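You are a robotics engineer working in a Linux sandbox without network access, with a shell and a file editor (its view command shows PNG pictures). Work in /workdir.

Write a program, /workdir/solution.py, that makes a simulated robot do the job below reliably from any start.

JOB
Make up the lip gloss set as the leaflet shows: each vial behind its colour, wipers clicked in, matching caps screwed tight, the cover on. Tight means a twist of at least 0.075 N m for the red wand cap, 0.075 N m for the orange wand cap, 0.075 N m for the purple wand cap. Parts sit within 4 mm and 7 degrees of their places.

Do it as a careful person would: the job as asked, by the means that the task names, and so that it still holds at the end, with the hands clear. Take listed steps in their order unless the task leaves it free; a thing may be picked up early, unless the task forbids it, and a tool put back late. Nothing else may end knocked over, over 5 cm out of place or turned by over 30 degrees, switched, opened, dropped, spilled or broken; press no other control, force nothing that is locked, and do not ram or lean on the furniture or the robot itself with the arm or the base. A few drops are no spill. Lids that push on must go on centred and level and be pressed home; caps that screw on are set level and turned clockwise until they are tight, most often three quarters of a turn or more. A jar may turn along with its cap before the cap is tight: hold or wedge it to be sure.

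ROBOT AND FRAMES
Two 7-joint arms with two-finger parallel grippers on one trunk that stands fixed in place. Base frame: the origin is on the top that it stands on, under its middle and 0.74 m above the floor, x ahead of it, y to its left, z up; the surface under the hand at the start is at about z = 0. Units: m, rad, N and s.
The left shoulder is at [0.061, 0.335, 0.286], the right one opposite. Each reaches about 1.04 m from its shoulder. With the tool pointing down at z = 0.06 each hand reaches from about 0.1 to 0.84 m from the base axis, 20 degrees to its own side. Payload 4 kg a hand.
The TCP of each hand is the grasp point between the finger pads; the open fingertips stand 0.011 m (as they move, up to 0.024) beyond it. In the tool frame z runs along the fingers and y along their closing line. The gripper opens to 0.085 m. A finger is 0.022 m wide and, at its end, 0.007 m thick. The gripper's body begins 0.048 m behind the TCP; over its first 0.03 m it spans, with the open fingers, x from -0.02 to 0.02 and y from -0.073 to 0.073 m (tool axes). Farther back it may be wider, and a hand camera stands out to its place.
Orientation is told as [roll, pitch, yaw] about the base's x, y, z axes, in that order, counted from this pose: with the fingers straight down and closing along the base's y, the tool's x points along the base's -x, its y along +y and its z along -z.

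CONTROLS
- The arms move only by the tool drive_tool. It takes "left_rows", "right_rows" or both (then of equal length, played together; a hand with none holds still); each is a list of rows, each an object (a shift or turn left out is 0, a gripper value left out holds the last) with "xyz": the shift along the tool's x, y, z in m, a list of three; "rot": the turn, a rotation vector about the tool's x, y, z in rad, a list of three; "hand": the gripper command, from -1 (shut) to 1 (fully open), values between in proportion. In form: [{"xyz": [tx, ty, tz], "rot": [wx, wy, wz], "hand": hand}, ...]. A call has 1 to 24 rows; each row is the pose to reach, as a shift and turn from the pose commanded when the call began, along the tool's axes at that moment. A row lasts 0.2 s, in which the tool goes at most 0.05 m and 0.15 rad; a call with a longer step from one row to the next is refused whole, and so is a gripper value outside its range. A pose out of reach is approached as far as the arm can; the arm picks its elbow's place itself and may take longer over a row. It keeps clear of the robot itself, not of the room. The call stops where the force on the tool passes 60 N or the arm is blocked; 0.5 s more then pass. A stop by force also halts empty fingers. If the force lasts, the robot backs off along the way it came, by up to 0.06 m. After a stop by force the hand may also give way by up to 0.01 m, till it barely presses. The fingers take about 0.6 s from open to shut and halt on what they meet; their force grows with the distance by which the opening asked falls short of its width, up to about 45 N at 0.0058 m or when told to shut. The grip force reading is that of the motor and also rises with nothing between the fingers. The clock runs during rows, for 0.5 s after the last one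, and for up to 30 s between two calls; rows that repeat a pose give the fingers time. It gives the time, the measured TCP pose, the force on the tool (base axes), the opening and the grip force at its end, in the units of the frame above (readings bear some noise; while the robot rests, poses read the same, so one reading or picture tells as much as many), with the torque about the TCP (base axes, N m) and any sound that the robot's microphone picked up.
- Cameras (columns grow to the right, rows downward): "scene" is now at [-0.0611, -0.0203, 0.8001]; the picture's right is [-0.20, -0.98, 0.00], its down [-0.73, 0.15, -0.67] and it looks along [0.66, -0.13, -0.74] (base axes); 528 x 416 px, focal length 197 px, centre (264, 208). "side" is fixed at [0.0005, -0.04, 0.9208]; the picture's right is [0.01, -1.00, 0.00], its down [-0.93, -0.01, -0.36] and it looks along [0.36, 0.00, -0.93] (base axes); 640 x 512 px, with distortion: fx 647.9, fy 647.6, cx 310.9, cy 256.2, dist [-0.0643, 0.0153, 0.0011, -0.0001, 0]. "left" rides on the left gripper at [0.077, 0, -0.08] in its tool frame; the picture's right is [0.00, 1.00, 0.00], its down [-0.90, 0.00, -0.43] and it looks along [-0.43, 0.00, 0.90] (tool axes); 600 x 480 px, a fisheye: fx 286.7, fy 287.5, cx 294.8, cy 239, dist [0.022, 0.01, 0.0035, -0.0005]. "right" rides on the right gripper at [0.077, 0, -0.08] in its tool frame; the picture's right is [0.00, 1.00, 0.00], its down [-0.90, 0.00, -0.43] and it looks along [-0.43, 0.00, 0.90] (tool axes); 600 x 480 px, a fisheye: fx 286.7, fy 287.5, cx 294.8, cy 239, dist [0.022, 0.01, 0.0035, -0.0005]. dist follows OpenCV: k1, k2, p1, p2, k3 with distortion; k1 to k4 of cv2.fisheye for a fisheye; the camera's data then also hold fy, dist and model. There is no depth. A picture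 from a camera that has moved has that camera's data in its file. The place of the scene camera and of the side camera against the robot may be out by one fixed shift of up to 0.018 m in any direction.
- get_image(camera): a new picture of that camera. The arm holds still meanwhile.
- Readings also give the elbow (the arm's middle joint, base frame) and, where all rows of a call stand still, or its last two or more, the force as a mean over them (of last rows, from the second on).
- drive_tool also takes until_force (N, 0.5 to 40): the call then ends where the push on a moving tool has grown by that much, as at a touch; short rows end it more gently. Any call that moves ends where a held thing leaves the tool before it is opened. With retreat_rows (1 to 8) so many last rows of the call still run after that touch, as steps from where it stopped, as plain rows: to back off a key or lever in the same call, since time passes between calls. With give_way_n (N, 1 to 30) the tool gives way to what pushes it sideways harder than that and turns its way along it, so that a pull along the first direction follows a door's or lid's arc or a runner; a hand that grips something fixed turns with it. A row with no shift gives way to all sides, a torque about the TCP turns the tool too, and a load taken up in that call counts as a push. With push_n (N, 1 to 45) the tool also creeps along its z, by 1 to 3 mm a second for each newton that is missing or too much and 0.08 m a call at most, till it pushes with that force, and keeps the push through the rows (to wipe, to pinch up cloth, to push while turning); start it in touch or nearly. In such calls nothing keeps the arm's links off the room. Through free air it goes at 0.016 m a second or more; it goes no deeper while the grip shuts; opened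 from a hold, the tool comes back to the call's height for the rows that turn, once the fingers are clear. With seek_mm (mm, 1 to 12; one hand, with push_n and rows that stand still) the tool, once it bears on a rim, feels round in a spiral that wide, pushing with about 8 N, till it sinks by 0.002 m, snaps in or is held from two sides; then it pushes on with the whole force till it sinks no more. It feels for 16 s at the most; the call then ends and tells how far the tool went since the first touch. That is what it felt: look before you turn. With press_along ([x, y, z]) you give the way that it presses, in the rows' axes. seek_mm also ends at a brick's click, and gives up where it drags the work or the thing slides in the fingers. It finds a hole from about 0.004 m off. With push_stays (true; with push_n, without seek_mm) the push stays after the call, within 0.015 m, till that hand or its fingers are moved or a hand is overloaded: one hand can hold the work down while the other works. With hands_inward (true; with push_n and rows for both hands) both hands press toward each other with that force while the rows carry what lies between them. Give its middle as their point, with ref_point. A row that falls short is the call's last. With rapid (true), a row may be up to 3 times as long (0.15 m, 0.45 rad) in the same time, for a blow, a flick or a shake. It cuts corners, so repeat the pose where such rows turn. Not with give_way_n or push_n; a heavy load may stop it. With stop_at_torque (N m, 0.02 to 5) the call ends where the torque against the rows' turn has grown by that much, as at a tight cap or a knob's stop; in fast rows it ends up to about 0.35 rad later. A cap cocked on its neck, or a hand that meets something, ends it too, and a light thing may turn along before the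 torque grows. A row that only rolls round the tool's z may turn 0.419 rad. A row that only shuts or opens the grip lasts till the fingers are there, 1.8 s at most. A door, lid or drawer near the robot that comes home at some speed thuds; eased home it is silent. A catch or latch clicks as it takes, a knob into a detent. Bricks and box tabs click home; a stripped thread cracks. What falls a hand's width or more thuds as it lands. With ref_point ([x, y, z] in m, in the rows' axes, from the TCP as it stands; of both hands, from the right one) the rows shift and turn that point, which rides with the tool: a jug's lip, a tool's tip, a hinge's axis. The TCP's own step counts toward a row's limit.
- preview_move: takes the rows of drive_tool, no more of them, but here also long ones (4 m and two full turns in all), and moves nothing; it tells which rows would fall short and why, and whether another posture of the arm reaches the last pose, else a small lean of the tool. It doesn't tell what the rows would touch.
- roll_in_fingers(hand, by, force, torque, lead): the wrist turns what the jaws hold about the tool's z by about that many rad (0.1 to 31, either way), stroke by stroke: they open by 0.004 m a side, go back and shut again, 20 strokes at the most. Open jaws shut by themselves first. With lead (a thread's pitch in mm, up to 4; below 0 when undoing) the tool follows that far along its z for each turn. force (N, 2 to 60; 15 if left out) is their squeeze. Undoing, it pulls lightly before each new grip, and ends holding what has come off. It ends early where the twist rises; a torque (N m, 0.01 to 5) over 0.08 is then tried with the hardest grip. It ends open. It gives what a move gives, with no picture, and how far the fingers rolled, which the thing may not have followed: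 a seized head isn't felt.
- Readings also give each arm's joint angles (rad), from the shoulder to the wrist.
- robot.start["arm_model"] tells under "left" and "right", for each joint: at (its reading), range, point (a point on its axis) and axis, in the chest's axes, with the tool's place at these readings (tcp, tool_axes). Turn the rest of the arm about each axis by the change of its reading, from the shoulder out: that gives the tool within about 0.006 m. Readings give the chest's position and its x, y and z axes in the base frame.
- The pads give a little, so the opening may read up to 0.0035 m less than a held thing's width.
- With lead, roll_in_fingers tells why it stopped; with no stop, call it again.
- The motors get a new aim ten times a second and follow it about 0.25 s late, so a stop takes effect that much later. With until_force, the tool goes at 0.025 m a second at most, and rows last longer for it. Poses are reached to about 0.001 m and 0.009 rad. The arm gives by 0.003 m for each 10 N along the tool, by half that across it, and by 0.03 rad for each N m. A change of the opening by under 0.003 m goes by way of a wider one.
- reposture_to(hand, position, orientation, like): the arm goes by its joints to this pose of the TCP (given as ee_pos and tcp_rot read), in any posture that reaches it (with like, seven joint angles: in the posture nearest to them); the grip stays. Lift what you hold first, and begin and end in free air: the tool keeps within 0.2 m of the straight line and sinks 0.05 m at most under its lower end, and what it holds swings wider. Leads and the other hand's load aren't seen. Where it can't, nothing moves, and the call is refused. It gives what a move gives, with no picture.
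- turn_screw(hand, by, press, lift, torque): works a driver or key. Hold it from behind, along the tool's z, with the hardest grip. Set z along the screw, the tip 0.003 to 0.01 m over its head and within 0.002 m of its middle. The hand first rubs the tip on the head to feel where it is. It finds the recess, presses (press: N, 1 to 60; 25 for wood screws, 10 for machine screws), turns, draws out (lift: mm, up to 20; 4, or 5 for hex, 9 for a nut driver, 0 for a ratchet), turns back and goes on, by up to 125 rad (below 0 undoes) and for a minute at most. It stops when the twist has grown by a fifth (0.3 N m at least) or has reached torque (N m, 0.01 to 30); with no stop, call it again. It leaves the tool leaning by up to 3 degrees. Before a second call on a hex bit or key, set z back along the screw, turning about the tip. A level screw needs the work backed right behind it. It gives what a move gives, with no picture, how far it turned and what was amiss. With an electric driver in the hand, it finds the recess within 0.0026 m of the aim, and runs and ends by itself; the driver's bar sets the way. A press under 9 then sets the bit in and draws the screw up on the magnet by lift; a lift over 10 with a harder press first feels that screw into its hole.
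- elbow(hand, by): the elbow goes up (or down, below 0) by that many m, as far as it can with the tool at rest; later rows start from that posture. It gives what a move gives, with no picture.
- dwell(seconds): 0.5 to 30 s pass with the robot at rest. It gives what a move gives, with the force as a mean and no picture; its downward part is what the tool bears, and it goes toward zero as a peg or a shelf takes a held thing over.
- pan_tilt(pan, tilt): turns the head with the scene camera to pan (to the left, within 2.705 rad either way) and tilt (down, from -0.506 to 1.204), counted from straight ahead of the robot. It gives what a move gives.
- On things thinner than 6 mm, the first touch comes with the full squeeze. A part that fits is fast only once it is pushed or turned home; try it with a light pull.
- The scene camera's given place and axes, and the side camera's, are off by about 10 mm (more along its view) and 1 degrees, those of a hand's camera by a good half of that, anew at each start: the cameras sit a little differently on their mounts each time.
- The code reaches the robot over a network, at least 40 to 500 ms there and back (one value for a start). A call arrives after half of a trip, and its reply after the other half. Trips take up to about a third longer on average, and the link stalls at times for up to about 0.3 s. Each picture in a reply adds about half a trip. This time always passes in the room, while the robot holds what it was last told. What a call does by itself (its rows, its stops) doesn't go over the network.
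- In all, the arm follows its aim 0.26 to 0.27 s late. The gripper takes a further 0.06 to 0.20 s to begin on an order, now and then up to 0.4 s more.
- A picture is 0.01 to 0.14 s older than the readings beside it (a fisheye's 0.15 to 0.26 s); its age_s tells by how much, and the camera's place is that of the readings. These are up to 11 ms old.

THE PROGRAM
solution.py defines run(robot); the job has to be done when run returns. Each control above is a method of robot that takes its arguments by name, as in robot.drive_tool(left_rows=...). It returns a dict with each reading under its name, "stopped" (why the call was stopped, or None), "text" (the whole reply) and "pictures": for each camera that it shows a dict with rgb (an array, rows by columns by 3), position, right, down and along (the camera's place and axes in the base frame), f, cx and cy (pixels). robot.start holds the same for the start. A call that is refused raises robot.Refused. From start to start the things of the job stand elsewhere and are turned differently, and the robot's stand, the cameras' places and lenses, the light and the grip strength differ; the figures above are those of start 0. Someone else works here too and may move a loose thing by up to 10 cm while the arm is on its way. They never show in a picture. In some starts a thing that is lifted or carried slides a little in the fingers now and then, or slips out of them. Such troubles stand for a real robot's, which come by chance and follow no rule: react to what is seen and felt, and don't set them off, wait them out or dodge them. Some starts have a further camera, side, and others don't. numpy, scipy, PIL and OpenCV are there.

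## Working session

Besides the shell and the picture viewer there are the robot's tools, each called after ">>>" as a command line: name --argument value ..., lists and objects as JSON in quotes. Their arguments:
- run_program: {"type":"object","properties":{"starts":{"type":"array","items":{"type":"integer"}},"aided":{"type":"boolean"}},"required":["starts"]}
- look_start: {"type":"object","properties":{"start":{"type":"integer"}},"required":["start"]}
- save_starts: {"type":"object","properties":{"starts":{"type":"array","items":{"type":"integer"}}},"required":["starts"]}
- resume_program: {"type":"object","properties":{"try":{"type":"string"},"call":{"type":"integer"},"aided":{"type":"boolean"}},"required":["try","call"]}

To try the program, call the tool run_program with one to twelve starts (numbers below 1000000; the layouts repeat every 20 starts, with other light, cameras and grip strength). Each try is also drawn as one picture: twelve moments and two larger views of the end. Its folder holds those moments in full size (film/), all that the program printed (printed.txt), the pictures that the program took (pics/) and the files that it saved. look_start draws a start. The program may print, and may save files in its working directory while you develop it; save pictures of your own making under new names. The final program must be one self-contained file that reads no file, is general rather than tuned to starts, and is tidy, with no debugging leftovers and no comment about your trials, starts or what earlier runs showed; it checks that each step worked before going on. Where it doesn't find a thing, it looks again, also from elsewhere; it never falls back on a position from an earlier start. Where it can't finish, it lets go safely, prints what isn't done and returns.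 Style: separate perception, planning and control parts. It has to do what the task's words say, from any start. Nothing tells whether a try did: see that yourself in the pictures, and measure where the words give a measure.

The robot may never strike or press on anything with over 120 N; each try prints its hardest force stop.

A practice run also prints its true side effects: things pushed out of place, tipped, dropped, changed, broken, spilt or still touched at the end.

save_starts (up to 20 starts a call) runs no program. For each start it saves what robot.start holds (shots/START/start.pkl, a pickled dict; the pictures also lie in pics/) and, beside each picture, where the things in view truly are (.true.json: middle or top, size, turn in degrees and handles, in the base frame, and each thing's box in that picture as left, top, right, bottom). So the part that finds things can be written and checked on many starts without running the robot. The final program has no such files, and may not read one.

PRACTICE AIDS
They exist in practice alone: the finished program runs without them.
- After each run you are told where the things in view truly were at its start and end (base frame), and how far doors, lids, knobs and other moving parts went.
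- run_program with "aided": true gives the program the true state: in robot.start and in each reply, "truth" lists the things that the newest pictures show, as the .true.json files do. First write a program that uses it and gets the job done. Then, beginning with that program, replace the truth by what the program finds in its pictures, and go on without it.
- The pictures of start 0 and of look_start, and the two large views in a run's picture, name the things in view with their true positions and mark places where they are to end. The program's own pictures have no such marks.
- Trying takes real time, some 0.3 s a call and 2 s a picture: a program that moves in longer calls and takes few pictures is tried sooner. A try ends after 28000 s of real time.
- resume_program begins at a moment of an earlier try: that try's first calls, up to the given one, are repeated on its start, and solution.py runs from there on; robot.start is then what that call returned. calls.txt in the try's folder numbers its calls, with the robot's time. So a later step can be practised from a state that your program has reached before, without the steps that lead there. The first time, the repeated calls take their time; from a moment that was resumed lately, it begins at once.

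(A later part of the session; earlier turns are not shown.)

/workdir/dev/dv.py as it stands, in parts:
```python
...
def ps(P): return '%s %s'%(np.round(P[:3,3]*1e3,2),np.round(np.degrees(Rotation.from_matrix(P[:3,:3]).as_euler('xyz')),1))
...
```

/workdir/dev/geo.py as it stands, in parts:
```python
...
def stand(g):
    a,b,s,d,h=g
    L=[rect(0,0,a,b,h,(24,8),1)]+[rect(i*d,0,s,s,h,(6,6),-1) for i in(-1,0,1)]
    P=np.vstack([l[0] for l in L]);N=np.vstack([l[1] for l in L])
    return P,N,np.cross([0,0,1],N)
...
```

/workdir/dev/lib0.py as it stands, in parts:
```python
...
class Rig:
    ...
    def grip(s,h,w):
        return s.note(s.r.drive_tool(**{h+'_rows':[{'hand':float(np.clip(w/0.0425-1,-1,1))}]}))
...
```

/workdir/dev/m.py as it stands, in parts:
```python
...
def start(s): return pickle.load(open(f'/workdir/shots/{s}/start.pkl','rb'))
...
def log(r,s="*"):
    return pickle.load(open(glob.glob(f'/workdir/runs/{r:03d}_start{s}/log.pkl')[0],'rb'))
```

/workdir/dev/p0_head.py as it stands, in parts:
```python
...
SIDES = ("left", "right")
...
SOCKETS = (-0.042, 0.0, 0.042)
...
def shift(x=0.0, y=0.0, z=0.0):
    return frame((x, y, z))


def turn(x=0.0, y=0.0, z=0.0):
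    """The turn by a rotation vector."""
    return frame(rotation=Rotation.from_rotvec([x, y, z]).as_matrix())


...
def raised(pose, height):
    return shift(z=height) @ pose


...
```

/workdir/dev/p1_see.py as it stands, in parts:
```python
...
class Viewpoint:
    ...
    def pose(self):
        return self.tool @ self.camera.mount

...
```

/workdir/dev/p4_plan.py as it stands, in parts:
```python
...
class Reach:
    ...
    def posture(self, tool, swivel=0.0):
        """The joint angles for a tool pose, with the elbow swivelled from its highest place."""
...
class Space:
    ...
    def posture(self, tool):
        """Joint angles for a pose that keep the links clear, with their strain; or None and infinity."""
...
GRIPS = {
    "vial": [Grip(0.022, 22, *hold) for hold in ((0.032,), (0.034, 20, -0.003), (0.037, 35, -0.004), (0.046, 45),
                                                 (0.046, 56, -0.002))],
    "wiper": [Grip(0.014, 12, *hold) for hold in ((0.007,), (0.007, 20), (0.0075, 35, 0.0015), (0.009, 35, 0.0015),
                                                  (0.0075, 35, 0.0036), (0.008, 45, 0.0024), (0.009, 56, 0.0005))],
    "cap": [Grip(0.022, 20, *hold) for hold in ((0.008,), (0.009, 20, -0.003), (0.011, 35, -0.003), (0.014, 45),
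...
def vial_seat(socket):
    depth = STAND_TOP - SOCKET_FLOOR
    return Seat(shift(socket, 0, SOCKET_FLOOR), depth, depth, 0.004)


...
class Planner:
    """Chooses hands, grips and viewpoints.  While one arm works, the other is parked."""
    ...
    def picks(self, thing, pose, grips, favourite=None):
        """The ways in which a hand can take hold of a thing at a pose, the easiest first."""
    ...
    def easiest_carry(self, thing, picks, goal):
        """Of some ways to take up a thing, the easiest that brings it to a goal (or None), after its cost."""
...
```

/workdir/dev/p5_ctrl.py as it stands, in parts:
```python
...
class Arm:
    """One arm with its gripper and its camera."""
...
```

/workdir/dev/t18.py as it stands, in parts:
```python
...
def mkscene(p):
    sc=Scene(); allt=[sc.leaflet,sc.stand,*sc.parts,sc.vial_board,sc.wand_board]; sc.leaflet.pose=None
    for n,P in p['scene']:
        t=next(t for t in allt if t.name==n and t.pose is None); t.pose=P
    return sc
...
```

View /workdir/view/a.png

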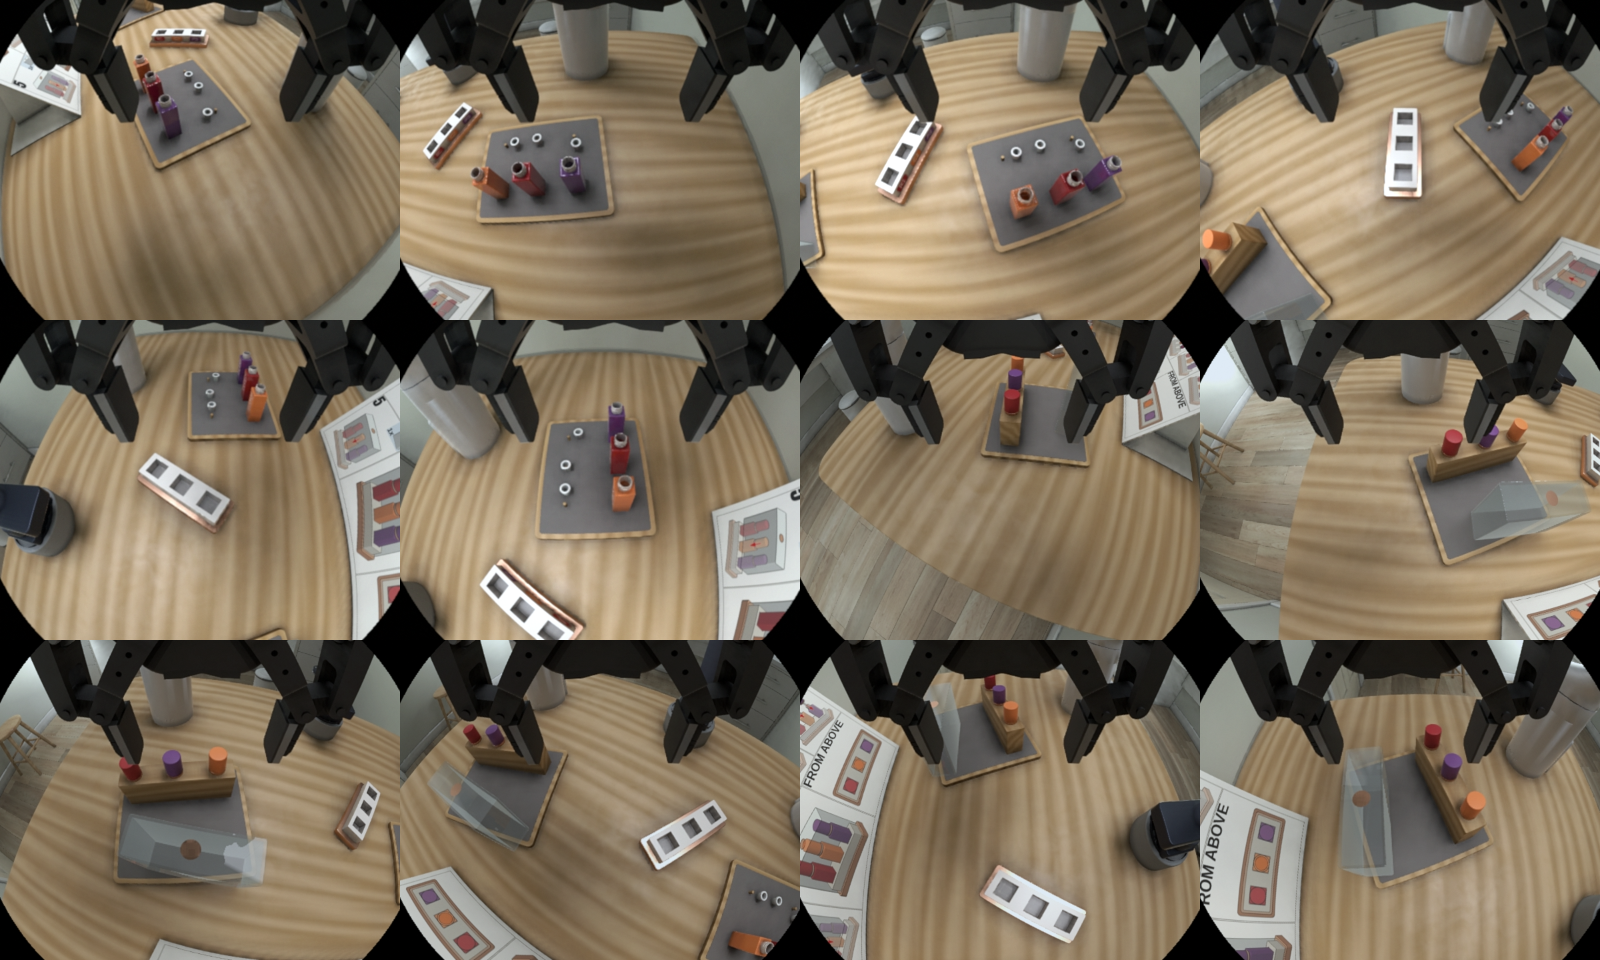

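```bash
cd /workdir/dev; cat p0_head.py | sed -n 1,110p; cat m.py; python - <<'E'
import json,glob
for s in range(20):
    seen=None
    for f in glob.glob(f'/workdir/shots/{s}/pics/*.true.json'):
        j=json.load(open(f))
        things=j if isinstance(j,list) else j.get('things',j)
        for t in things:
            if 'leaflet' in t['name']: seen=t
    print(s,seen and (seen['centre'],seen.get('yaw')))
E
```

```text
"""Make up the lip gloss set: vials into the stand, wipers clicked in, caps screwed tight, cover on.

Perception fits the parts' outlines to pictures of the hand cameras, whose mounts are calibrated
on the stand.  Planning chooses the hand, the grasp and the path.  Control drives the arms.
The job ties them together and checks each step by sight and by touch.

Poses are 4 x 4 matrices in the base frame; units are m, rad and N.
"""
import copy
import itertools
from contextlib import contextmanager, suppress
from dataclasses import dataclass, replace
from functools import cached_property, partial

import cv2
import numpy as np
from scipy.ndimage import gaussian_filter1d
from scipy.spatial.transform import Rotation

# ======================================================================================
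# Dimensions
# ======================================================================================

COLOURS = ("red", "orange", "purple")
SIDES = ("left", "right")

BOARD_TOP = 0.009
BOARD_RIM = 0.007
VIAL_FELT_HALF = (0.093, 0.073)
WAND_FELT_HALF = (0.093, 0.083)
PEGS = ((-0.055, 0.038), (0.0, 0.038), (0.055, 0.038))
PEG_RADIUS = 0.002
PEG_TOP = 0.017
RACK_TOP = 0.064
RACK_CORNERS = ((-0.078, -0.060, 0.0), (0.078, -0.030, RACK_TOP))

LEAFLET_HALF = 0.21
LEAFLET_HEIGHT = 0.305
LEAFLET_LEAN = np.radians(30)
LEAFLET_DEPTH = 0.193

STAND_HALF = (0.062, 0.018)
STAND_TOP = 0.030
PLINTH_HALF = (0.069, 0.025)
PLINTH_TOP = 0.012
SOCKET_HALF = 0.0115
SOCKET_FLOOR = 0.013
SOCKETS = (-0.042, 0.0, 0.042)
LABEL_LEVEL = 0.020

VIAL_HALF = 0.0109
VIAL_SHOULDER = 0.060
VIAL_HEIGHT = 0.070
NECK_RADIUS = 0.0074
NECK_BORE = 0.0058

WIPER_RADIUS = 0.0072
WIPER_BORE = 0.0045
WIPER_BODY = 0.0056
WIPER_FOOT = 0.0037
WIPER_TAPER = 0.0071
WIPER_FLANGE = 0.0122
WIPER_HEIGHT = 0.015
WIPER_SEAT = 0.058

CAP_RADIUS = 0.0109
CAP_HEIGHT = 0.0306
CAP_BAND = 0.004
CAP_RESTING = 0.0656
CAP_SEAT = 0.0604
THREAD_PITCH = 0.003
WAND_RADIUS = 0.0019
WAND_LENGTH = 0.050

COVER_HALF = (0.065, 0.021)
COVER_HEIGHT = 0.098
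COVER_WALL = 0.002
BADGE_RADIUS = 0.009

FULL_OPENING = 0.085
CAMERA_PLACE = (0.077, 0.0, -0.080)
CAMERA_PITCH = np.radians(25.5)

# ======================================================================================
# Geometry
# ======================================================================================

UP = np.array([0.0, 0.0, 1.0])
TOOL_DOWN = np.diag([-1.0, 1.0, -1.0, 1.0])


def frame(position=(0, 0, 0), rotation=np.eye(3)):
    pose = np.eye(4)
    pose[:3, :3], pose[:3, 3] = rotation, position
    return pose


def shift(x=0.0, y=0.0, z=0.0):
    return frame((x, y, z))


def turn(x=0.0, y=0.0, z=0.0):
    """The turn by a rotation vector."""
    return frame(rotation=Rotation.from_rotvec([x, y, z]).as_matrix())


def inverse(pose):
    return frame(-pose[:3, :3].T @ pose[:3, 3], pose[:3, :3].T)


import json,glob,pickle,numpy as np,cv2
def truth(s):
    T={}
    out=[]
    for f in sorted(glob.glob(f'/workdir/shots/{s}/pics/*.true.json')):
        for t in json.load(open(f))['things']:
            k=(t['name'],tuple(t.get('centre',t.get('top',[]))))
            if k not in T: T[k]=t
    return list(T.values())
def start(s): return pickle.load(open(f'/workdir/shots/{s}/start.pkl','rb'))
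def sheet(ims,cols,out,scale=1):
    h=max(i.shape[0] for i in ims); w=max(i.shape[1] for i in ims)
    rows=(len(ims)+cols-1)//cols
    S=np.zeros((rows*h,cols*w,3),np.uint8)
    for k,i in enumerate(ims):
        S[k//cols*h:k//cols*h+i.shape[0],k%cols*w:k%cols*w+i.shape[1]]=i
    if scale!=1: S=cv2.resize(S,None,fx=scale,fy=scale,interpolation=cv2.INTER_CUBIC if scale>1 else cv2.INTER_AREA)
    cv2.imwrite(out,S[...,::-1])
def log(r,s="*"):
    return pickle.load(open(glob.glob(f'/workdir/runs/{r:03d}_start{s}/log.pkl')[0],'rb'))
0 ([0.618, 0.02, 0.133], -90.0)
1 ([0.539, 0.09, 0.133], -90.0)
2 ([0.611, 0.037, 0.133], -93.0)
3 ([0.556, 0.168, 0.133], -93.0)
4 ([0.564, 0.044, 0.133], -90.0)
5 ([0.618, 0.12, 0.133], -90.0)
6 ([0.501, -0.023, 0.133], -91.0)
7 ([0.568, 0.12, 0.133], -90.0)
8 ([0.56, -0.01, 0.133], -90.0)
9 ([0.564, 0.053, 0.133], -90.0)
10 ([0.543, -0.051, 0.133], -92.0)
11 ([0.545, 0.093, 0.133], -88.0)
12 ([0.51, 0.054, 0.133], -87.0)
13 ([0.568, 0.02, 0.133], -90.0)
14 ([0.443, 0.13, 0.133], -91.0)
15 ([0.549, 0.044, 0.133], -91.0)
16 ([0.502, 0.094, 0.133], -88.0)
17 ([0.455, 0.092, 0.133], -92.0)
18 ([0.554, -0.014, 0.133], -87.0)
19 ([0.512, -0.009, 0.133], -92.0)
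```

```bash
cd /workdir/dev; ls -d ../runs/*/log.pkl | awk -F/ '{print $3}' | tr '\n' ' '; grep -n "CUES" p1_see.py | head; sed -n '/^CUES/,/^$/p' p1_see.py; nproc
```

```text
002_start0 003_start13 003_start5 004_start5 005_start5 006_start5 007_start5 008_start5 009_start5 010_start14 010_start3 010_start4 011_start0 011_start13 011_start7 011_start9 012_start13 012_start14 012_start6 013_start0 013_start13 013_start5 015_start1 015_start12 015_start17 015_start2 015_start3 015_start4 016_start12 016_start14 016_start17 016_start2 016_start3 016_start4 017_start10 017_start5 017_start6 017_start7 017_start8 017_start9 018_start20 018_start21 018_start28 018_start31 018_start35 018_start36 019_start22 019_start23 019_start24 019_start32 019_start34 019_start37 019_start38 019_start39 020_start25 020_start26 020_start27 020_start29 020_start30 020_start33 020_start44 020_start54 021_start0 021_start1 021_start10 021_start13 021_start5 021_start6 021_start7 021_start9 022_start0 022_start1 022_start12 022_start13 022_start5 022_start6 022_start7 022_start9 023_start0 023_start11 023_start12 023_start13 023_start16 023_start2 023_start8 023_start9 024_start40 024_start41 024_start42 024_start43 024_start45 024_start46 024_start47 024_start48 025_start49 025_start50 025_start51 025_start52 025_start53 025_start55 025_start56 025_start57 026_start1082 026_start2303 026_start51744 026_start58 026_start59 026_start64 026_start74 026_start777714 029_start60 029_start61 029_start62 029_start63 029_start65 029_start66 029_start67 029_start68 031_start71 031_start75 036_start6 036_start71 036_start75 036_start9 037_start78 037_start79 037_start80 037_start81 037_start82 037_start83 037_start84 037_start85 037_start86 037_start87 037_start88 037_start91 7:CUES = {"light": (0.1, 0.5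, 0.4),     # brightness, with white well above wood and copper
221:    fall = length(fall) if cue in ("any", "bold") else fall @ CUES.get(cue, CUES["tint"])
226:        tint = paint * (profiles @ CUES["tint"]) / (profiles.sum(-1) + 1)
CUES = {"light": (0.1, 0.5, 0.4),     # brightness, with white well above wood and copper
        "grey": (-1.33, 0.0, 2.0),    # zero on wood in any light, above it on paper and felt
        "cool": (-1.5, 0.0, 1.7),     # higher through the cover, whatever lies behind it
        "tint": (1.18, -2.0, 0.82)}   # zero on wood and on greys, above it on the gloss colours

2
```

```bash
cd /workdir/dev; cat sm.sh trf.sh tq.sh; grep -n "SETBACK\|LOC" ../runs/037_start79/trace.txt | cut -c1-220 | head -70
```

```text
#!/bin/bash
# sm.sh run -> short summary of each try
for d in /workdir/runs/$(printf %03d $1)_start*; do echo "== ${d##*_} calls $(wc -l < $d/calls.txt) t=$(tail -1 $d/calls.txt | cut -d' ' -f2) gropes $(grep -c grope $d/trace.txt 2>/dev/null) $(grep END $d/trace.txt 2>/dev/null)"; cut -c1-200 $d/printed.txt | uniq -c | tail -${2:-8}; done
#!/bin/bash
sed -E 's/ q \[[^]]*\]//; s/ +/ /g; s/\[ /[/g; s/, /,/g; s/; the commanded pose now.*//' /workdir/runs/$(printf %03d $1)_start$2/trace.txt
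#!/bin/bash
# tq.sh run start 'regex' before after -> condensed trace around a match
./trf.sh $1 $2 | grep -vE "look_at>|settle|>twist|move>glide|set_opening.*w [3-9].* 0\.[0-9] \|" | sed -E "s/\{'until_force': [0-9.]+\}//; s/\{'(push_n|by)[^}]*\}//; s/ \((left|right) hand\): the force on the tool.*//; s/ t=[0-9]+ [a-z_]+>/ /; s/the (left|right) tool went since the first touch/went/" | grep -m1 -B${4:-10} -A${5:-3} -E "$3" | cut -c1-${6:-210}
49:  LOC red vial [0, 1, 2, 3, 4, 5] True sup 0.95 2.6s [318.7 258.5   9.2] [ 0.  -0.  99.5] 
50:  LOC orange vial [0, 1, 2, 3, 4, 5] True sup 0.95 0.7s [326.2 204.    9.8] [0.  0.  7.5] 
51:  LOC purple vial [0, 1, 2, 3, 4, 5] True sup 0.82 2.8s [311.1 312.9   9.2] [ 0.   0.  10.1] 
52:  LOC red cap [0, 1, 2, 3, 4, 5] True sup 0.83 0.3s [ 209.1 -230.    64. ] [-0. -0.  0.] 
53:  LOC orange cap [0, 1, 2, 3, 4, 5] True sup 0.93 0.2s [ 245.5 -145.    64. ] [ 0.  0. -0.] 
54:  LOC purple cap [0, 1, 2, 3, 4, 5] True sup 0.69 4.9s [ 215.8 -187.3   64. ] [-0. -0. -0.] 
55:  LOC wiper [0, 1, 2, 3, 4, 5] True sup 1.00 0.4s [246.4 248.7   9.1] [0. 0. 0.] 
56:  LOC wiper [0, 1, 2, 3, 4, 5] True sup 1.00 0.4s [254.  194.2   9. ] [0. 0. 0.] 
57:  LOC wiper [0, 1, 2, 3, 4, 5] True sup 1.00 0.4s [238.8 303.    9.3] [0. 0. 0.] 
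58:  LOC cover [0, 1, 2, 3, 4, 5] True sup 0.93 3.8s [ 327.9 -217.7    9.2] [ 0.  -0.  78.5] 
59:  LOC vial board [0, 1, 2, 3, 4, 5] True sup 0.93 3.0s [284.2 253.8  -0. ] [ -0.   -0.  -81.4] 
60:  LOC wand board [0, 1, 2, 3, 4, 5] True sup 0.76 3.1s [ 277.7 -208.3    0. ] [-0.  -0.  78.5] 
69:  LOC red vial [24, 25] True sup 0.99 0.1s [318.9 258.5   9. ] [ 0.   0.  97.9] 
81:  SETBACK the red vial slipped out of the fingers
86:  LOC red vial [28, 27] True sup 0.73 1.1s [296.  141.   10.9] [174.9  90.    0. ] 
93:  LOC red vial [29, 30, 31] True sup 0.66 2.5s [296.1 138.7  10.9] [175.5  90.    0. ] 
124:  LOC red vial [33, 34, 35] True sup 0.61 10.5s [128.8 100.8  10.9] [ 0.6 90.   0. ] 
152:  LOC red vial [37, 38, 39] True sup 0.68 8.0s [129.9  99.2  10.9] [ 0.4 90.   0. ] 
175:  LOC red vial [41, 42, 43] True sup 0.66 5.8s [130.6 101.4  10.9] [ 0.3 90.   0. ] 
197:  LOC red vial [45, 46, 47] True sup 0.65 3.7s [131.1 100.9  10.9] [-0.1 90.   0. ] 
220:  LOC red vial [49, 50, 51] True sup 0.67 5.5s [129.8 101.   10.9] [ 0.4 90.   0. ] 
247:  LOC red vial [53, 54, 55] True sup 0.65 7.7s [130.8  99.5  10.9] [ 0.2 90.   0. ] 
248:  SETBACK no hand can take hold of the red vial
255:  LOC red vial [56, 57, 58] True sup 0.62 6.2s [129.9  99.5  10.9] [ 0. 90.  0.] 
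279:  LOC red vial [60, 61, 62] True sup 0.63 5.0s [132.1  99.9  10.9] [ 0.2 90.   0. ] 
300:  LOC red vial [64, 65, 66] True sup 0.67 8.3s [131.6  99.5  10.9] [ 0.4 90.   0. ] 
327:  LOC red vial [68, 69, 70] True sup 0.68 2.9s [130.2  99.8  10.9] [ 0.2 90.   0. ] 
352:  LOC red vial [72, 73, 74] True sup 0.67 5.6s [130.9  99.8  10.9] [-0.2 90.   0. ] 
376:  LOC red vial [76, 77, 78] True sup 0.68 4.4s [129.  101.2  10.9] [ 0.3 90.   0. ] 
397:  LOC red vial [80, 81, 82] True sup 0.67 3.7s [130.3 100.8  10.9] [ 0.6 90.   0. ] 
398:  SETBACK no hand can take hold of the red vial
405:  LOC red vial [83, 84, 85] True sup 0.64 5.7s [129.6 100.6  10.9] [ 0.1 90.   0. ] 
426:  LOC red vial [87, 88, 89] True sup 0.68 5.5s [131.1 100.6  10.9] [ 0.5 90.   0. ] 
450:  LOC red vial [91, 92, 93] True sup 0.67 5.8s [128.2 102.4  10.9] [ 0.9 90.   0. ] 
475:  LOC red vial [95, 96, 97] True sup 0.68 8.8s [129.2 100.1  10.9] [ 0.2 90.   0. ] 
495:  LOC red vial [99, 100, 101] True sup 0.69 7.5s [131.3  99.6  10.9] [ 0.7 90.   0. ] 
517:  LOC red vial [103, 104, 105] True sup 0.65 5.6s [130.3 100.8  10.9] [ 0.8 90.   0. ] 
543:  LOC red vial [107, 108, 109] True sup 0.67 9.3s [131.1 100.1  10.9] [ 0.6 90.   0. ] 
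544:  SETBACK no hand can take hold of the red vial
551:  LOC red vial [110, 111, 112] True sup 0.63 10.4s [130.6 100.   10.9] [ 0.2 90.   0. ] 
573:  LOC red vial [114, 115, 116] True sup 0.65 4.1s [131.9 100.2  10.9] [ 0.1 90.   0. ] 
595:  LOC red vial [118, 119, 120] True sup 0.68 3.5s [129.5 100.1  10.9] [ 0.2 90.   0. ] 
621:  LOC red vial [122, 123, 124] True sup 0.69 3.5s [129.8 100.9  10.9] [-0.3 90.   0. ] 
645:  LOC red vial [126, 127, 128] True sup 0.63 3.4s [130.4 100.3  10.9] [ 0.4 90.   0. ] 
669:  LOC red vial [130, 131, 132] True sup 0.66 3.1s [131.  100.5  10.9] [ 0.2 90.   0. ] 
694:  LOC red vial [134, 135, 136] True sup 0.68 6.5s [130.8  99.2  10.9] [ 0.4 90.   0. ] 
695:  SETBACK no hand can take hold of the red vial
702:  LOC red vial [137, 138, 139] True sup 0.69 4.5s [129.9  98.7  10.9] [-0.1 90.   0. ] 
724:  LOC red vial [141, 142, 143] True sup 0.66 2.6s [131.1 101.3  10.9] [ 0.3 90.   0. ] 
744:  LOC red vial [145, 146, 147] True sup 0.65 2.9s [130.6  99.9  10.9] [ 0.5 90.   0. ] 
765:  LOC red vial [149, 150, 151] True sup 0.64 3.8s [130.4  99.8  10.9] [ 0.3 90.   0. ] 
790:  LOC red vial [153, 154, 155] True sup 0.68 2.7s [131.3  98.5  10.9] [ 0. 90.  0.] 
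816:  LOC red vial [157, 158, 159] True sup 0.65 3.6s [132.4 100.9  10.9] [ 0.1 90.   0. ] 
840:  LOC red vial [161, 162, 163] True sup 0.66 6.3s [130.7 100.6  10.9] [ 0.2 90.   0. ] 
841:  SETBACK no hand can take hold of the red vial
848:  LOC red vial [164, 165, 166] True sup 0.62 6.5s [129.8 100.8  10.9] [-0.1 90.   0. ] 
872:  LOC red vial [168, 169, 170] True sup 0.63 2.7s [129.4  99.7  10.9] [-0. 90.  0.] 
898:  LOC red vial [172, 173, 174] True sup 0.64 6.3s [131.3 100.3  10.9] [ 0.1 90.   0. ] 
923:  LOC red vial [176, 177, 178] True sup 0.66 3.6s [131.3  99.5  10.9] [ 0.3 90.   0. ] 
946:  LOC red vial [180, 181, 182] True sup 0.66 8.1s [129.6  99.6  10.9] [-0.2 90.   0. ] 
970:  LOC red vial [184, 185, 186] True sup 0.65 4.2s [130.5 100.3  10.9] [ 0.3 90.   0. ] 
995:  LOC red vial [188, 189, 190] True sup 0.64 9.7s [131.5 100.7  10.9] [ 0.2 90.   0. ] 
996:  SETBACK no hand can take hold of the red vial
1003:  LOC red vial [191, 192, 193] True sup 0.62 7.2s [131.2 100.6  10.9] [-0.2 90.   0. ] 
1029:  LOC red vial [195, 196, 197] True sup 0.66 2.6s [130.8  99.1  10.9] [-0. 90.  0.] 
1052:  LOC red vial [199, 200, 201] True sup 0.68 4.9s [130.3 101.1  10.9] [ 0.2 90.   0. ] 
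1073:  LOC red vial [203, 204, 205] True sup 0.68 3.5s [131.8 100.   10.9] [ 0.1 90.   0. ] 
1098:  LOC red vial [207, 208, 209] True sup 0.67 4.9s [131.2 100.2  10.9] [-0. 90.  0.] 
1123:  LOC red vial [211, 212, 213] True sup 0.66 6.4s [130.  101.3  10.9] [ 0.7 90.   0. ] 
1146:  LOC red vial [215, 216, 217] True sup 0.70 6.2s [130.7  99.9  10.9] [ 0.6 90.   0. ] 
```

```bash
cd /workdir/dev; ./trf.sh 37 79 | sed -n 76,152p | grep -v "look_at>" | cut -c1-200 | head -60; cat p5_ctrl.py; ls -t t4*.py | head -3; cat t44.py | head -40
```

```text
#62 t=208 fit_vial>fetch>take>grasp>squeeze>set_opening L [317.8 258.2 64.1] [-0.002,0.002,1.709] F [0.7,-0.2,-0.7] T [-0.02,0.0,-0.01] w 22.0 16.9 | 
#63 t=209 fit_vial>fetch>take>grasp>squeeze>set_opening L [317.8 258.2 64.1] [-0.002,0.002,1.709] F [0.2,0.0,0.3] T [0.01,-0.03,0.01] w 22.0 20.8 | 
#64 t=212 fit_vial>fetch>take>glide>fly L [317.7 259.1 84.8] [-0.002,0.002,1.709] F [-0.5,-0.3,0.0] T [0.04,-0.01,-0.03] w 22.0 20.8 | 
#65 t=214 fit_vial>insert>hover>move>glide>fly L [318.6 257.4 192. ] [-0.002,0.002,1.709] F [-0.3,0.3,-0.5] T [-0.03,0.03,0.0] w 22.0 21.1 | 
#66 t=218 fit_vial>insert>hover>move>swing>reposture L [308.3 88.3 192.2] [0.003,0.0,2.098] F [-0.4,0.0,-0.7] T [0.0,-0.01,0.03] w 14.8 0.1 | heard: thud / stopped (left hand): the held thing left the
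 SETBACK the red vial slipped out of the fingers
 LOC red vial [28,27] True sup 0.73 1.1s [296. 141. 10.9] [174.9 90. 0. ] 
 LOC red vial [29,30,31] True sup 0.66 2.5s [296.1 138.7 10.9] [175.5 90. 0. ] 
#77 t=245 fit_vial>fetch>relocate>take>move>swing>reposture L [246. 135. 151.2] [0.003,0.0,-3.068] F [-0.5,-1.1,0.6] T [0.04,0.01,0.0] w 14.8 0.1 | 
#78 t=246 fit_vial>fetch>relocate>take>set_opening L [246.1 134.8 151.1] [0.003,0.0,-3.06] F [0.4,-0.8,-0.3] T [0.03,0.04,0.02] w 32.2 0.1 | 
#79 t=252 fit_vial>fetch>relocate>take>descend>glide>fly {'until_force': 4} L [246.9 135.4 58. ] [-0.007,0.002,-3.06] F [-1.0,0.1,0.0] T [0.02,0.01,-0.01] w 32.2 0.1 | 
#80 fit_vial>fetch>relocate>take>look PIC 32
 CONF red vial True sup 0.84/107 [295.9 139.8 10.9] [175.4 90. 0. ] 
#81 t=255 fit_vial>fetch>relocate>take>descend>glide>fly {'until_force': 4} L [245.4 136.2 34.9] [-0.007,0.0,-3.06] F [-0.1,0.5,0.0] T [0.03,0.0,-0.01] w 32.2 0.2 | 
#82 t=256 fit_vial>fetch>relocate>take>settle L [246.5 135.3 36.2] [-0.005,0.002,-3.06] F [0.2,0.6,-0.5] T [-0.03,-0.01,0.0] w 32.2 0.0 | 
#83 t=258 fit_vial>fetch>relocate>take>settle L [245.5 136.3 35.1] [-0.007,0.002,-3.059] F [-0.6,-0.7,1.1] T [0.01,0.0,0.03] w 32.2 0.0 | 
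#84 t=259 fit_vial>fetch>relocate>take>settle L [246.4 135.2 35.1] [-0.005,0.002,-3.06] F [-0.3,0.7,0.5] T [0.0,0.0,-0.01] w 32.2 0.0 | 
#85 t=260 fit_vial>fetch>relocate>take>settle L [246.1 135.4 36.5] [-0.005,0.002,-3.06] F [-0.7,0.1,-0.1] T [0.01,-0.01,0.0] w 32.2 0.0 | 
#86 t=261 fit_vial>fetch>relocate>take>grasp>squeeze>set_opening L [246.1 135.4 36.4] [-0.005,0.002,-3.06] F [-0.3,0.6,-0.2] T [-0.03,0.02,-0.01] w 22.1 27.3 | 
#87 t=262 fit_vial>fetch>relocate>take>grasp>squeeze>set_opening L [246.3 136.4 36.3] [-0.005,0.0,-3.06] F [0.9,0.7,1.0] T [0.01,-0.04,0.03] w 22.1 21.1 | 
#88 t=265 fit_vial>fetch>relocate>take>glide>fly L [247.1 135.6 57.5] [-0.005,0.002,-3.06] F [-0.1,-0.1,-0.3] T [-0.01,-0.03,0.04] w 22.1 21.1 | 
#89 t=267 fit_vial>fetch>relocate>set_down>move>glide>fly L [245.9 136.7 164.7] [-0.005,0.0,-3.06] F [-0.2,0.0,-1.0] T [0.02,0.02,0.01] w 22.1 21.2 | 
#90 t=277 fit_vial>fetch>relocate>set_down>move>swing>reposture L [179.5 100.3 163.4] [0.004,-0.002,0.003] F [-0.1,0.1,0.3] T [0.03,-0.01,0.02] w 22.1 21.9 | 
#91 t=283 fit_vial>fetch>relocate>set_down>lower>feel {'until_force': 4} L [179.4 100. 71.6] [-0.005,0.0,0.002] F [-0.1,0.5,-0.1] T [-0.01,-0.01,0.0] w 22.1 21.4 | 
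#92 t=285 fit_vial>fetch>relocate>set_down>lower>feel {'until_force': 4} L [179.4 99.3 43.4] [-0.003,0.0,-0.005] F [-0.6,0.0,-0.8] T [0.01,0.02,-0.01] w 22.1 21.2 | 
#93 t=286 fit_vial>fetch>relocate>set_down>lower>settle L [179.8 99.2 44.8] [-0.005,0.0,-0.005] F [0.6,-0.2,-0.9] T [-0.02,-0.01,-0.03] w 22.1 21.4 | 
#94 t=288 fit_vial>fetch>relocate>set_down>lower>settle L [179.8 99.3 44.7] [-0.005,0.0,-0.005] F [0.2,0.7,-0.3] T [0.0,0.0,0.0] w 22.1 21.5 | 
#95 t=289 fit_vial>fetch>relocate>set_down>lower>settle L [180.4 100.7 44.5] [-0.003,0.0,-0.005] F [0.0,-0.2,-0.1] T [0.0,-0.03,0.01] w 22.1 21.1 | 
#96 t=290 fit_vial>fetch>relocate>set_down>lower>settle L [179.3 99.6 44.5] [-0.005,0.0,-0.005] F [0.3,-0.5,-0.4] T [0.02,-0.01,0.0] w 22.1 21.6 | 
#97 t=293 fit_vial>fetch>relocate>set_down>lower>feel {'until_force': 4.0} L [179.2 101.4 36.5] [-0.003,0.0,-0.005] F [-0.8,0.7,0.7] T [0.01,0.06,0.01] w 22.1 21.1 | stopped in row 8 (left hand): the 
#98 t=294 fit_vial>fetch>relocate>set_down>let_go>release>set_opening L [179. 100.3 36.5] [-0.003,0.0,-0.005] F [0.0,0.0,-0.6] T [0.05,0.04,-0.02] w 28.3 0.1 | 
 LOC red vial [33,34,35] True sup 0.61 10.5s [128.8 100.8 10.9] [0.6 90. 0. ] 
#106 t=330 fit_vial>fetch>relocate>take>move>swing>reposture L [310.1 420.2 169.8] [0.002,-0.002,-2.002] F [-0.2,0.3,0.7] T [0.0,0.02,0.02] w 28.3 0.1 | 
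#107 t=335 fit_vial>fetch>relocate>take>move>swing>reposture R [178.4 100. 138. ] [0.0,0.002,3.131] F [0.3,0.1,0.4] T [0.01,-0.02,0.01] w 85.2 0.1 | 
#108 t=337 fit_vial>fetch>relocate>take>set_opening R [179. 100.5 137.7] [-0.002,0.002,3.129] F [0.5,0.1,0.5] T [-0.02,0.0,0.0] w 32.1 0.1 | 
#109 t=342 fit_vial>fetch>relocate>take>descend>glide>fly {'until_force': 4} R [179.7 99.7 59.1] [0.0,0.0,3.129] F [0.5,-0.5,0.2] T [0.0,-0.04,0.02] w 32.1 0.0 | 
#110 fit_vial>fetch>relocate>take>look PIC 36
 CONF red vial True sup 0.87/95 [129.2 100.2 10.9] [0.3 90. 0. ] 
#111 t=345 fit_vial>fetch>relocate>take>descend>glide>fly {'until_force': 4} R [178.6 100.2 33.8] [0.0,0.0,3.129] F [-1.1,0.7,0.5] T [-0.01,-0.01,0.01] w 32.1 0.2 | 
#112 t=346 fit_vial>fetch>relocate>take>settle R [179.8 100. 37.3] [-0.002,0.002,3.129] F [0.1,-0.2,-0.1] T [-0.03,-0.01,-0.02] w 32.1 0.0 | 
#113 t=348 fit_vial>fetch>relocate>take>settle R [178.8 99.7 36.2] [-0.002,0.002,3.129] F [0.0,0.6,-0.1] T [-0.02,-0.02,0.02] w 32.1 0.0 | 
#114 t=349 fit_vial>fetch>relocate>take>grasp>squeeze>set_opening R [178.9 99.7 36.3] [-0.002,0.0,3.129] F [-0.2,0.9,1.4] T [-0.04,0.01,-0.01] w 21.9 17.0 | 
#115 t=350 fit_vial>fetch>relocate>take>grasp>squeeze>set_opening R [178.9 99.7 36.3] [-0.002,0.0,3.129] F [0.5,0.2,0.3] T [-0.03,0.02,0.0] w 21.9 20.3 | 
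#116 t=353 fit_vial>fetch>relocate>take>glide>fly R [178.9 99.8 54.9] [-0.002,0.0,3.129] F [-0.4,1.0,-0.2] T [0.03,0.02,-0.01] w 21.9 20.7 | 
#117 t=354 fit_vial>fetch>relocate>set_down>glide>fly R [179. 99.9 55.6] [-0.002,0.0,3.138] F [0.4,0.0,0.0] T [0.01,0.0,0.01] w 21.9 20.3 | 
#118 t=356 fit_vial>fetch>relocate>set_down>lower>feel {'until_force': 4} R [180.2 99.3 45. ] [0.0,0.0,3.138] F [-0.3,-0.1,-0.2] T [0.02,0.0,0.0] w 21.9 20.5 | 
#119 t=357 fit_vial>fetch>relocate>set_down>lower>settle R [179.2 99.6 44.2] [0.0,0.0,3.138] F [-0.3,0.1,-0.5] T [-0.01,0.03,-0.05] w 21.9 20.6 | 
#120 t=359 fit_vial>fetch>relocate>set_down>lower>settle R [180.4 100.3 44. ] [0.0,0.0,3.138] F [0.4,-0.1,0.0] T [-0.01,0.02,-0.02] w 21.9 20.4 | 
#121 t=360 fit_vial>fetch>relocate>set_down>lower>settle R [179.4 100.6 45. ] [-0.002,0.0,3.138] F [0.1,-0.8,-0.8] T [0.02,-0.02,0.02] w 21.9 20.2 | 
#122 t=361 fit_vial>fetch>relocate>set_down>lower>settle R [179.2 99.6 43.5] [0.0,0.0,3.138] F [0.0,-0.5,-1.1] T [0.02,0.0,0.02] w 21.9 20.6 | 
#123 t=364 fit_vial>fetch>relocate>set_down>lower>feel {'until_force': 4.0} R [179.5 98.9 36.4] [0.0,0.0,3.138] F [0.1,0.2,-0.4] T [-0.02,-0.04,-0.01] w 21.9 20.8 | stopped in row 9 (right hand): the 
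#124 t=365 fit_vial>fetch>relocate>set_down>let_go>release>set_opening R [178.6 98.9 35.9] [0.0,0.0,3.138] F [0.9,-0.3,1.2] T [-0.01,0.01,0.04] w 28.5 0.0 | 
 LOC red vial [37,38,39] True sup 0.68 8.0s [129.9 99.2 10.9] [0.4 90. 0. ] 
# ======================================================================================
# Control
# ======================================================================================

ARM_GIVE = np.array([0.00015, 0.00015, 0.00035])
TIGHT_TWIST = 0.11
TIGHTENING_GRIP = 21


class Setback(Exception):
    """A step did not go as planned; the job looks again and tries once more."""


class Refusal(Setback):
    """The robot would not carry out a call."""


class Link:
    """Calls the robot, keeps its newest readings and counts the snaps that it has heard."""

    def __init__(self, robot):
        self.robot = robot
        self.readings = dict(robot.start)
        self.snaps = 0

    def call(self, control, **arguments):
        try:
            reply = getattr(self.robot, control)(**arguments)
        except self.robot.Refused as refusal:
            raise Refusal(f"{control} was refused: {refusal}") from refusal
        if "clock" in reply:
            self.readings = {**self.readings, **reply}
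        self.snaps += "snap" in reply["text"]
        return reply


def paced(start, goal, step):
    """One pose for each row on the straight way to a goal, easing in and out."""
    way, turned = goal[:3, 3] - start[:3, 3], rotation_vector(inverse(start) @ goal)
    steps = max(length(way) / step, length(turned) / 0.1, 0.1)
    count = int(np.ceil(steps + min(2.0, steps)))
    speeds = np.minimum(np.minimum(np.arange(1, count + 1), np.arange(count, 0, -1)), 3)
    return [shift(*share * way) @ start @ turn(*share * turned) for share in np.cumsum(speeds) / speeds.sum()]


@dataclass
class Load:
    """A held thing, its pose in the tool frame, and the pose that it was taken from.
    A slack load has left the pads, but may still hang between the fingers."""
    thing: Thing
    pose: np.ndarray
    grip: Grip
    origin: np.ndarray
    slack: bool = False

    @property
    def overlap(self):
        """How far the thing can slide down before it leaves the fingers."""
        return self.thing.model.boxes[0].high[2] - self.grip.height


class Arm:
    """One arm with its gripper and its camera."""

    def __init__(self, link, side):
        start = link.robot.start
        self.link, self.side = link, side
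        self.reach = Reach(start["arm_model"][side], start["chest position"])
        self.camera = HandCamera(start["pictures"][side])
        self.aim = self.pose
        self.load = None
        self.grip_stiffness = 4500.0

    def reading(self, name):
        return self.link.readings[f"{self.side}_{name}"]

    @property
    def pose(self):
        return tool_pose(self.reading("ee_pos"), *self.reading("tcp_rot")[::-1])

    @property
    def unloaded_pose(self):
        """Where the tool would be if the arm did not give way to the force on it."""
        push = self.reading("force") @ self.pose[:3, :3]
        return self.pose @ shift(*(-ARM_GIVE * push * (abs(push) > 2)))

    @property
    def joints(self):
        return np.array(self.reading("joint angles"))

    @property
    def opening(self):
        return self.reading("gripper_width")

    @property
    def load_boxes(self):
        return [box.moved(self.load.pose) for box in self.load.thing.model.boxes] if self.load else []

    def is_at(self, pose):
        offset = inverse(self.pose) @ pose
        return length(offset[:3, 3]) < 0.004 and length(rotation_vector(offset)) < 0.05

    def look(self):
        picture = self.link.call("get_image", camera=self.side)["pictures"][self.side]
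        return View(self.camera, picture["rgb"], self.pose, self.opening, self.load_boxes)

    def grips(self, width):
        """Whether the fingers have halted on something of this width."""
        return self.reading("gripper_force") > 2 and -0.003 < self.opening - width < 0.004

    def check_load(self, since):
        """Raise a setback if the load has slipped out since the tool was at an earlier pose."""
        load = self.load
        if load and not load.slack and not self.grips(load.grip.width):
            may_hang = load.thing.model.kind == "wiper"
            self.load = replace(load, pose=shift(z=0.03) @ load.pose, slack=True) if may_hang else None
            load.thing.last_place = (since[:3, 3] + self.pose[:3, 3]) / 2
            raise Setback(f"the {load.thing.name} slipped out of the fingers")

    def reposture(self, joints, tool=None):
        """Go by a straight line in the joints to a posture, or to a pose in the posture nearest to it."""
        since, tool = self.pose, self.reach.chain(joints)[0] if tool is None else tool
        stopped = self.link.call("reposture_to", hand=self.side, position=tool[:3, 3].tolist(),
                                 orientation=tool_angles(tool)[::-1].tolist(), like=joints.tolist())["stopped"]
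        self.aim = self.pose
        self.check_load(since)
        if stopped:
            raise Setback(f"the {self.side} arm was stopped: {stopped}")

    def drive(self, poses, opening=None, **options):
        """Play one row for each pose.  Returns why the rows were stopped, or None."""
        hand = {} if opening is None else {"hand": float(2 * opening / FULL_OPENING - 1)}
        for first in range(0, len(poses), 24):
            since, part = self.pose, poses[first:first + 24]
            steps = [inverse(self.aim) @ pose for pose in part]
            rows = [{"xyz": step[:3, 3].tolist(), "rot": rotation_vector(step).tolist(), **hand} for step in steps]
            reply = self.link.call("drive_tool", **{f"{self.side}_rows": rows}, **options)
            stopped = reply["stopped"] or ("out of reach" if "out of reach" in reply["text"] else None)
            self.aim = self.unloaded_pose if stopped or "push_n" in options else part[-1]
            self.check_load(since)
            if stopped:
                return stopped
        return None

    def set_opening(self, opening):
        self.drive([self.aim], opening)

    def fly(self, poses, **options):
        """Go through some poses in free air."""
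        stopped = self.drive(poses + poses[-1:], **options)
        if stopped:
            raise Setback(f"the {self.side} arm was stopped: {stopped}")

    def glide(self, goal, step=0.02, **options):
        self.fly(paced(self.aim, goal, step), **options)

    def swing(self, joints):
        """Go to a posture.  Where the robot will not do so by its joints, drive the tool along the same path."""
        try:
            self.reposture(joints)
        except Refusal:
            stops = [self.aim] + [self.reach.chain(between)[0] for between in np.linspace(self.joints, joints, 9)[1:]]
            self.fly([pose for leg in zip(stops, stops[1:]) for pose in paced(*leg, 0.02)])

    def descend(self, goal):
        """Go straight to a pose among the parts, ready to stop at a touch."""
        self.glide(goal, 0.005, until_force=4)

    def feel(self, goal, force=4, step=0.0015):
        """Creep toward a pose until the tool is pushed back.  Returns whether it was."""
        return self.drive(paced(self.aim, goal, step), until_force=force) is not None

    def settle(self, goal, point=(0, 0, 0), tolerance=0.0004):
        """Correct in free air until a point that rides with the tool is where the goal puts it."""
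        for _ in range(4):
            miss = apply(goal, point) - apply(self.pose, point)
            turned = length(rotation_vector(inverse(self.pose) @ goal))
            if length(miss[:2]) < tolerance and abs(miss[2]) < 0.001 and turned < 0.01:
                break
            self.aim = shift(*-miss) @ goal if turned < 0.01 else self.pose
            self.drive([goal] * 2)

    def grope(self):
        """With the load on a rim, feel round in a spiral until it sinks.  The spiral may run on too far,
        so come back toward its middle, which takes the strain off the load and centres the fingers."""
        start = self.pose
        self.drive([self.aim] * 2, push_n=6, seek_mm=5, press_along=(-UP @ self.aim[:3, :3]).tolist())
        way = (self.pose - start)[:3, 3]
        aside = unit(way[:2]) * min(length(way[:2]), 0.0015)
        self.settle(shift(*aside, way[2] + 0.002) @ start, tolerance=0.0007)

    def squeeze(self, width, force):
        """Shut the fingers on a thing with about the given force, learning how hard this gripper grips.
        Returns whether they hold it."""
        for _ in range(2):
            asked = max(0.0, width - force / self.grip_stiffness)
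            self.set_opening(asked)
            if not self.grips(width):
                return False
            felt = self.reading("gripper_force")
            self.grip_stiffness = np.clip(felt / max(self.opening - asked, 0.001), 1500, 9000)
            if abs(felt - force) < 0.2 * force:
                break
        return True

    def grasp(self, thing, grip):
        if not self.squeeze(grip.width, grip.force):
            self.set_opening(grip.opening)
            raise Setback(f"the fingers missed the {thing.name}")
        held = inverse(self.pose) @ thing.pose
        self.load = Load(thing, held if grip.twist or grip.offset else between_pads(held), grip, thing.pose)

    def release(self):
        opening, self.load = self.load.grip.opening, None
        self.set_opening(opening - 0.004)

    def twist(self, count):
        """The mean of so many readings of the torque against a clockwise turn."""
        return np.mean([self.link.call("dwell", seconds=0.5)[f"{self.side}_ft_torque"][2] for _ in range(count)])

    def spin(self, angle):
        """Spin a cap along its thread until it binds or comes off.  Returns by how much it was turned."""
        reply = self.link.call("roll_in_fingers", hand=self.side, by=float(angle), force=15.0, torque=0.1,
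                               lead=float(np.copysign(2.0, angle)))
        self.aim = self.pose
        return reply["fingers rolled"]

    def tighten(self, width):
        """Turn a cap on in small steps, bearing down so that the stand stays put.  The grip slips
        before the thread is harmed.  Returns whether the cap is tight."""
        if self.squeeze(width, TIGHTENING_GRIP):
            for _ in range(16):
                self.drive([self.aim @ turn(z=0.022)] * 2, push_n=8)
                if self.reading("ft_torque")[2] > 0.8 * TIGHT_TWIST and self.twist(6) > TIGHT_TWIST:
                    return True
        return False


t49.py
t42.py
t48.py
from dv import *
H=pickle.load(open('/tmp/held.pkl','rb'))
def case(p):
    c=HandCamera.__new__(HandCamera); c.size=(480,600); c.__dict__.update(p['cam'])
    v=View(c,cv2.imdecode(p['png'],-1),p['tool'],p['opening'])
    sc=Scene(); things=[sc.leaflet,sc.stand,*sc.parts,sc.vial_board,sc.wand_board]; used=[]
    for n,P in p['scene']:
        t=next(t for t in things if t.name==n and t not in used); used.append(t); t.pose=P
    th=next(t for t in things if t.name==p['held'][0] and t not in used)
    g=v.tool@p['held'][1]
    over=th.model.boxes[0].high[2]-apply(inverse(p['held'][1]),(0,0,fingertip_reach(p['opening'])))[2]
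    return v,th,g,sc.screens(th),over
REST={'vial':.013,'cap':.013+.0656,'cover':.012,'wiper':None}
if __name__=='__main__':
  R=[]
  for p in H:
    v,th,g,scr,over=case(p)
    f=S.refine_held(th.model,g,v,scr,over)
    lev=REST[th.model.kind]
    true=None if p['z'] is None or lev is None else v.tool[2,3]-p['z']+lev
    R.append((p['tag'],th.name,f.support,(f.pose[2,3]-g[2,3])*1e3,np.nan if true is None else (true-g[2,3])*1e3))
    r=R[-1]
    if abs(r[3])>2.5 or abs(r[4])>2.5 or r[2]<.66: print('%s %s sup %.2f fit %.1f felt %.1f'%r,'tilt %.1f'%np.degrees(tilt(inverse(g)@f.pose)),'  <<<' if abs(r[3]-r[4])>2.5 else '',flush=True)
  for k in ('vial','wiper','cap','cover'): print(k,np.percentile([r[2] for r in R if k in r[1]],(0,5,25,50)))
```

```bash
cd /workdir/dev; grep -ln "Planner(" t*.py | tr '\n' ' '; cat > t50.py <<'E'
from dv import *
from t18 import mkscene
class FakeLink:
    def __init__(s,st): s.robot=types.SimpleNamespace(start=st); s.readings=dict(st)
def setup(p,s):
    sc=mkscene(p); link=FakeLink(start(s%20)); arms=[Arm(link,x) for x in SIDES]
    return sc,arms,Planner(sc,arms)
if __name__=='__main__':
    L=log(37,79); sc,arms,pl=setup(L[36],79)
    v=sc.vials['red']; print(ps(sc.stand.pose),ps(sc.leaflet.pose),ps(v.pose))
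    grips=GRIPS['vial']
    place=shift(.16,.10)@v.model.lying
    for so in SOCKETS:
        seat=vial_seat(so); goal=raised(sc.stand.pose@seat.pose,seat.rest)
        for skew in np.arange(-.3,.31,.1):
            pk=pl.picks(v,place@turn(x=skew),grips); c,b=pl.easiest_carry(v,pk,goal)
            print(so,round(skew,1),[(k.arm.side,k.grip.lean) for k in pk],c,b and (b.arm.side,b.grip.lean,b.arm.reach.posture(b.tool)))
E
python t50.py
```

```text
[269.53  60.71   0.  ] [   0.     0.  -149.4] [418.  -6.   0.] [ 0.  0. -2.] [128.77 100.82  10.9 ] [ 0.6 90.   0. ]
-0.042 -0.3 [('left', 56), ('right', 56), ('right', 56), ('right', 45)] 6.761258497557324 ('right', 45, array([ 0.99,  1.15, -0.  ,  1.17, -0.47,  1.5 ,  2.65]))
-0.042 -0.2 [('left', 56), ('right', 56), ('right', 56), ('right', 45)] 6.586422343898742 ('right', 45, array([ 0.95,  1.11, -0.  ,  1.26, -0.51,  1.42,  2.64]))
-0.042 -0.1 [('right', 56)] 6.702580828311169 ('right', 56, array([ 0.98,  0.96, -0.  ,  1.49, -0.5 ,  1.14,  2.57]))
-0.042 0.0 [] inf None
-0.042 0.1 [] inf None
-0.042 0.2 [('right', 56)] 6.332861451571678 ('right', 56, array([ 0.91,  0.88, -0.  ,  1.72, -0.66,  0.95,  2.54]))
-0.042 0.3 [('right', 56)] 6.285620177611296 ('right', 56, array([ 0.89,  0.85, -0.  ,  1.8 , -0.74,  0.88,  2.54]))
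0.0 -0.3 [('left', 56), ('right', 56), ('right', 56), ('right', 45)] 6.674619129565129 ('right', 56, array([ 1.04,  1.01, -0.  ,  1.35, -0.41,  1.27,  2.62]))
0.0 -0.2 [('left', 56), ('right', 56), ('right', 56), ('right', 45)] 6.501134061794832 ('right', 56, array([ 1.01,  0.99, -0.  ,  1.42, -0.45,  1.21,  2.59]))
0.0 -0.1 [('right', 56)] 6.5361557203385665 ('right', 56, array([ 0.98,  0.96, -0.  ,  1.49, -0.5 ,  1.14,  2.57]))
0.0 0.0 [] inf None
0.0 0.1 [] inf None
0.0 0.2 [('right', 56)] 6.166436343599075 ('right', 56, array([ 0.91,  0.88, -0.  ,  1.72, -0.66,  0.95,  2.54]))
0.0 0.3 [('right', 56)] 6.119195069638693 ('right', 56, array([ 0.89,  0.85, -0.  ,  1.8 , -0.74,  0.88,  2.54]))
0.042 -0.3 [('left', 56), ('right', 56), ('right', 56), ('right', 45)] 6.665544918328739 ('right', 56, array([ 1.04,  1.01, -0.  ,  1.35, -0.41,  1.27,  2.62]))
0.042 -0.2 [('left', 56), ('right', 56), ('right', 56), ('right', 45)] 6.492059850558442 ('right', 56, array([ 1.01,  0.99, -0.  ,  1.42, -0.45,  1.21,  2.59]))
0.042 -0.1 [('right', 56)] 6.527081509102176 ('right', 56, array([ 0.98,  0.96, -0.  ,  1.49, -0.5 ,  1.14,  2.57]))
0.042 0.0 [] inf None
0.042 0.1 [] inf None
0.042 0.2 [('right', 56)] 6.157362132362685 ('right', 56, array([ 0.91,  0.88, -0.  ,  1.72, -0.66,  0.95,  2.54]))
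0.042 0.3 [('right', 56)] 6.110120858402303 ('right', 56, array([ 0.89,  0.85, -0.  ,  1.8 , -0.74,  0.88,  2.54]))<sys>:0: UserWarning: Gimbal lock detected. Setting third angle to zero since it is not possible to uniquely determine all angles.
```

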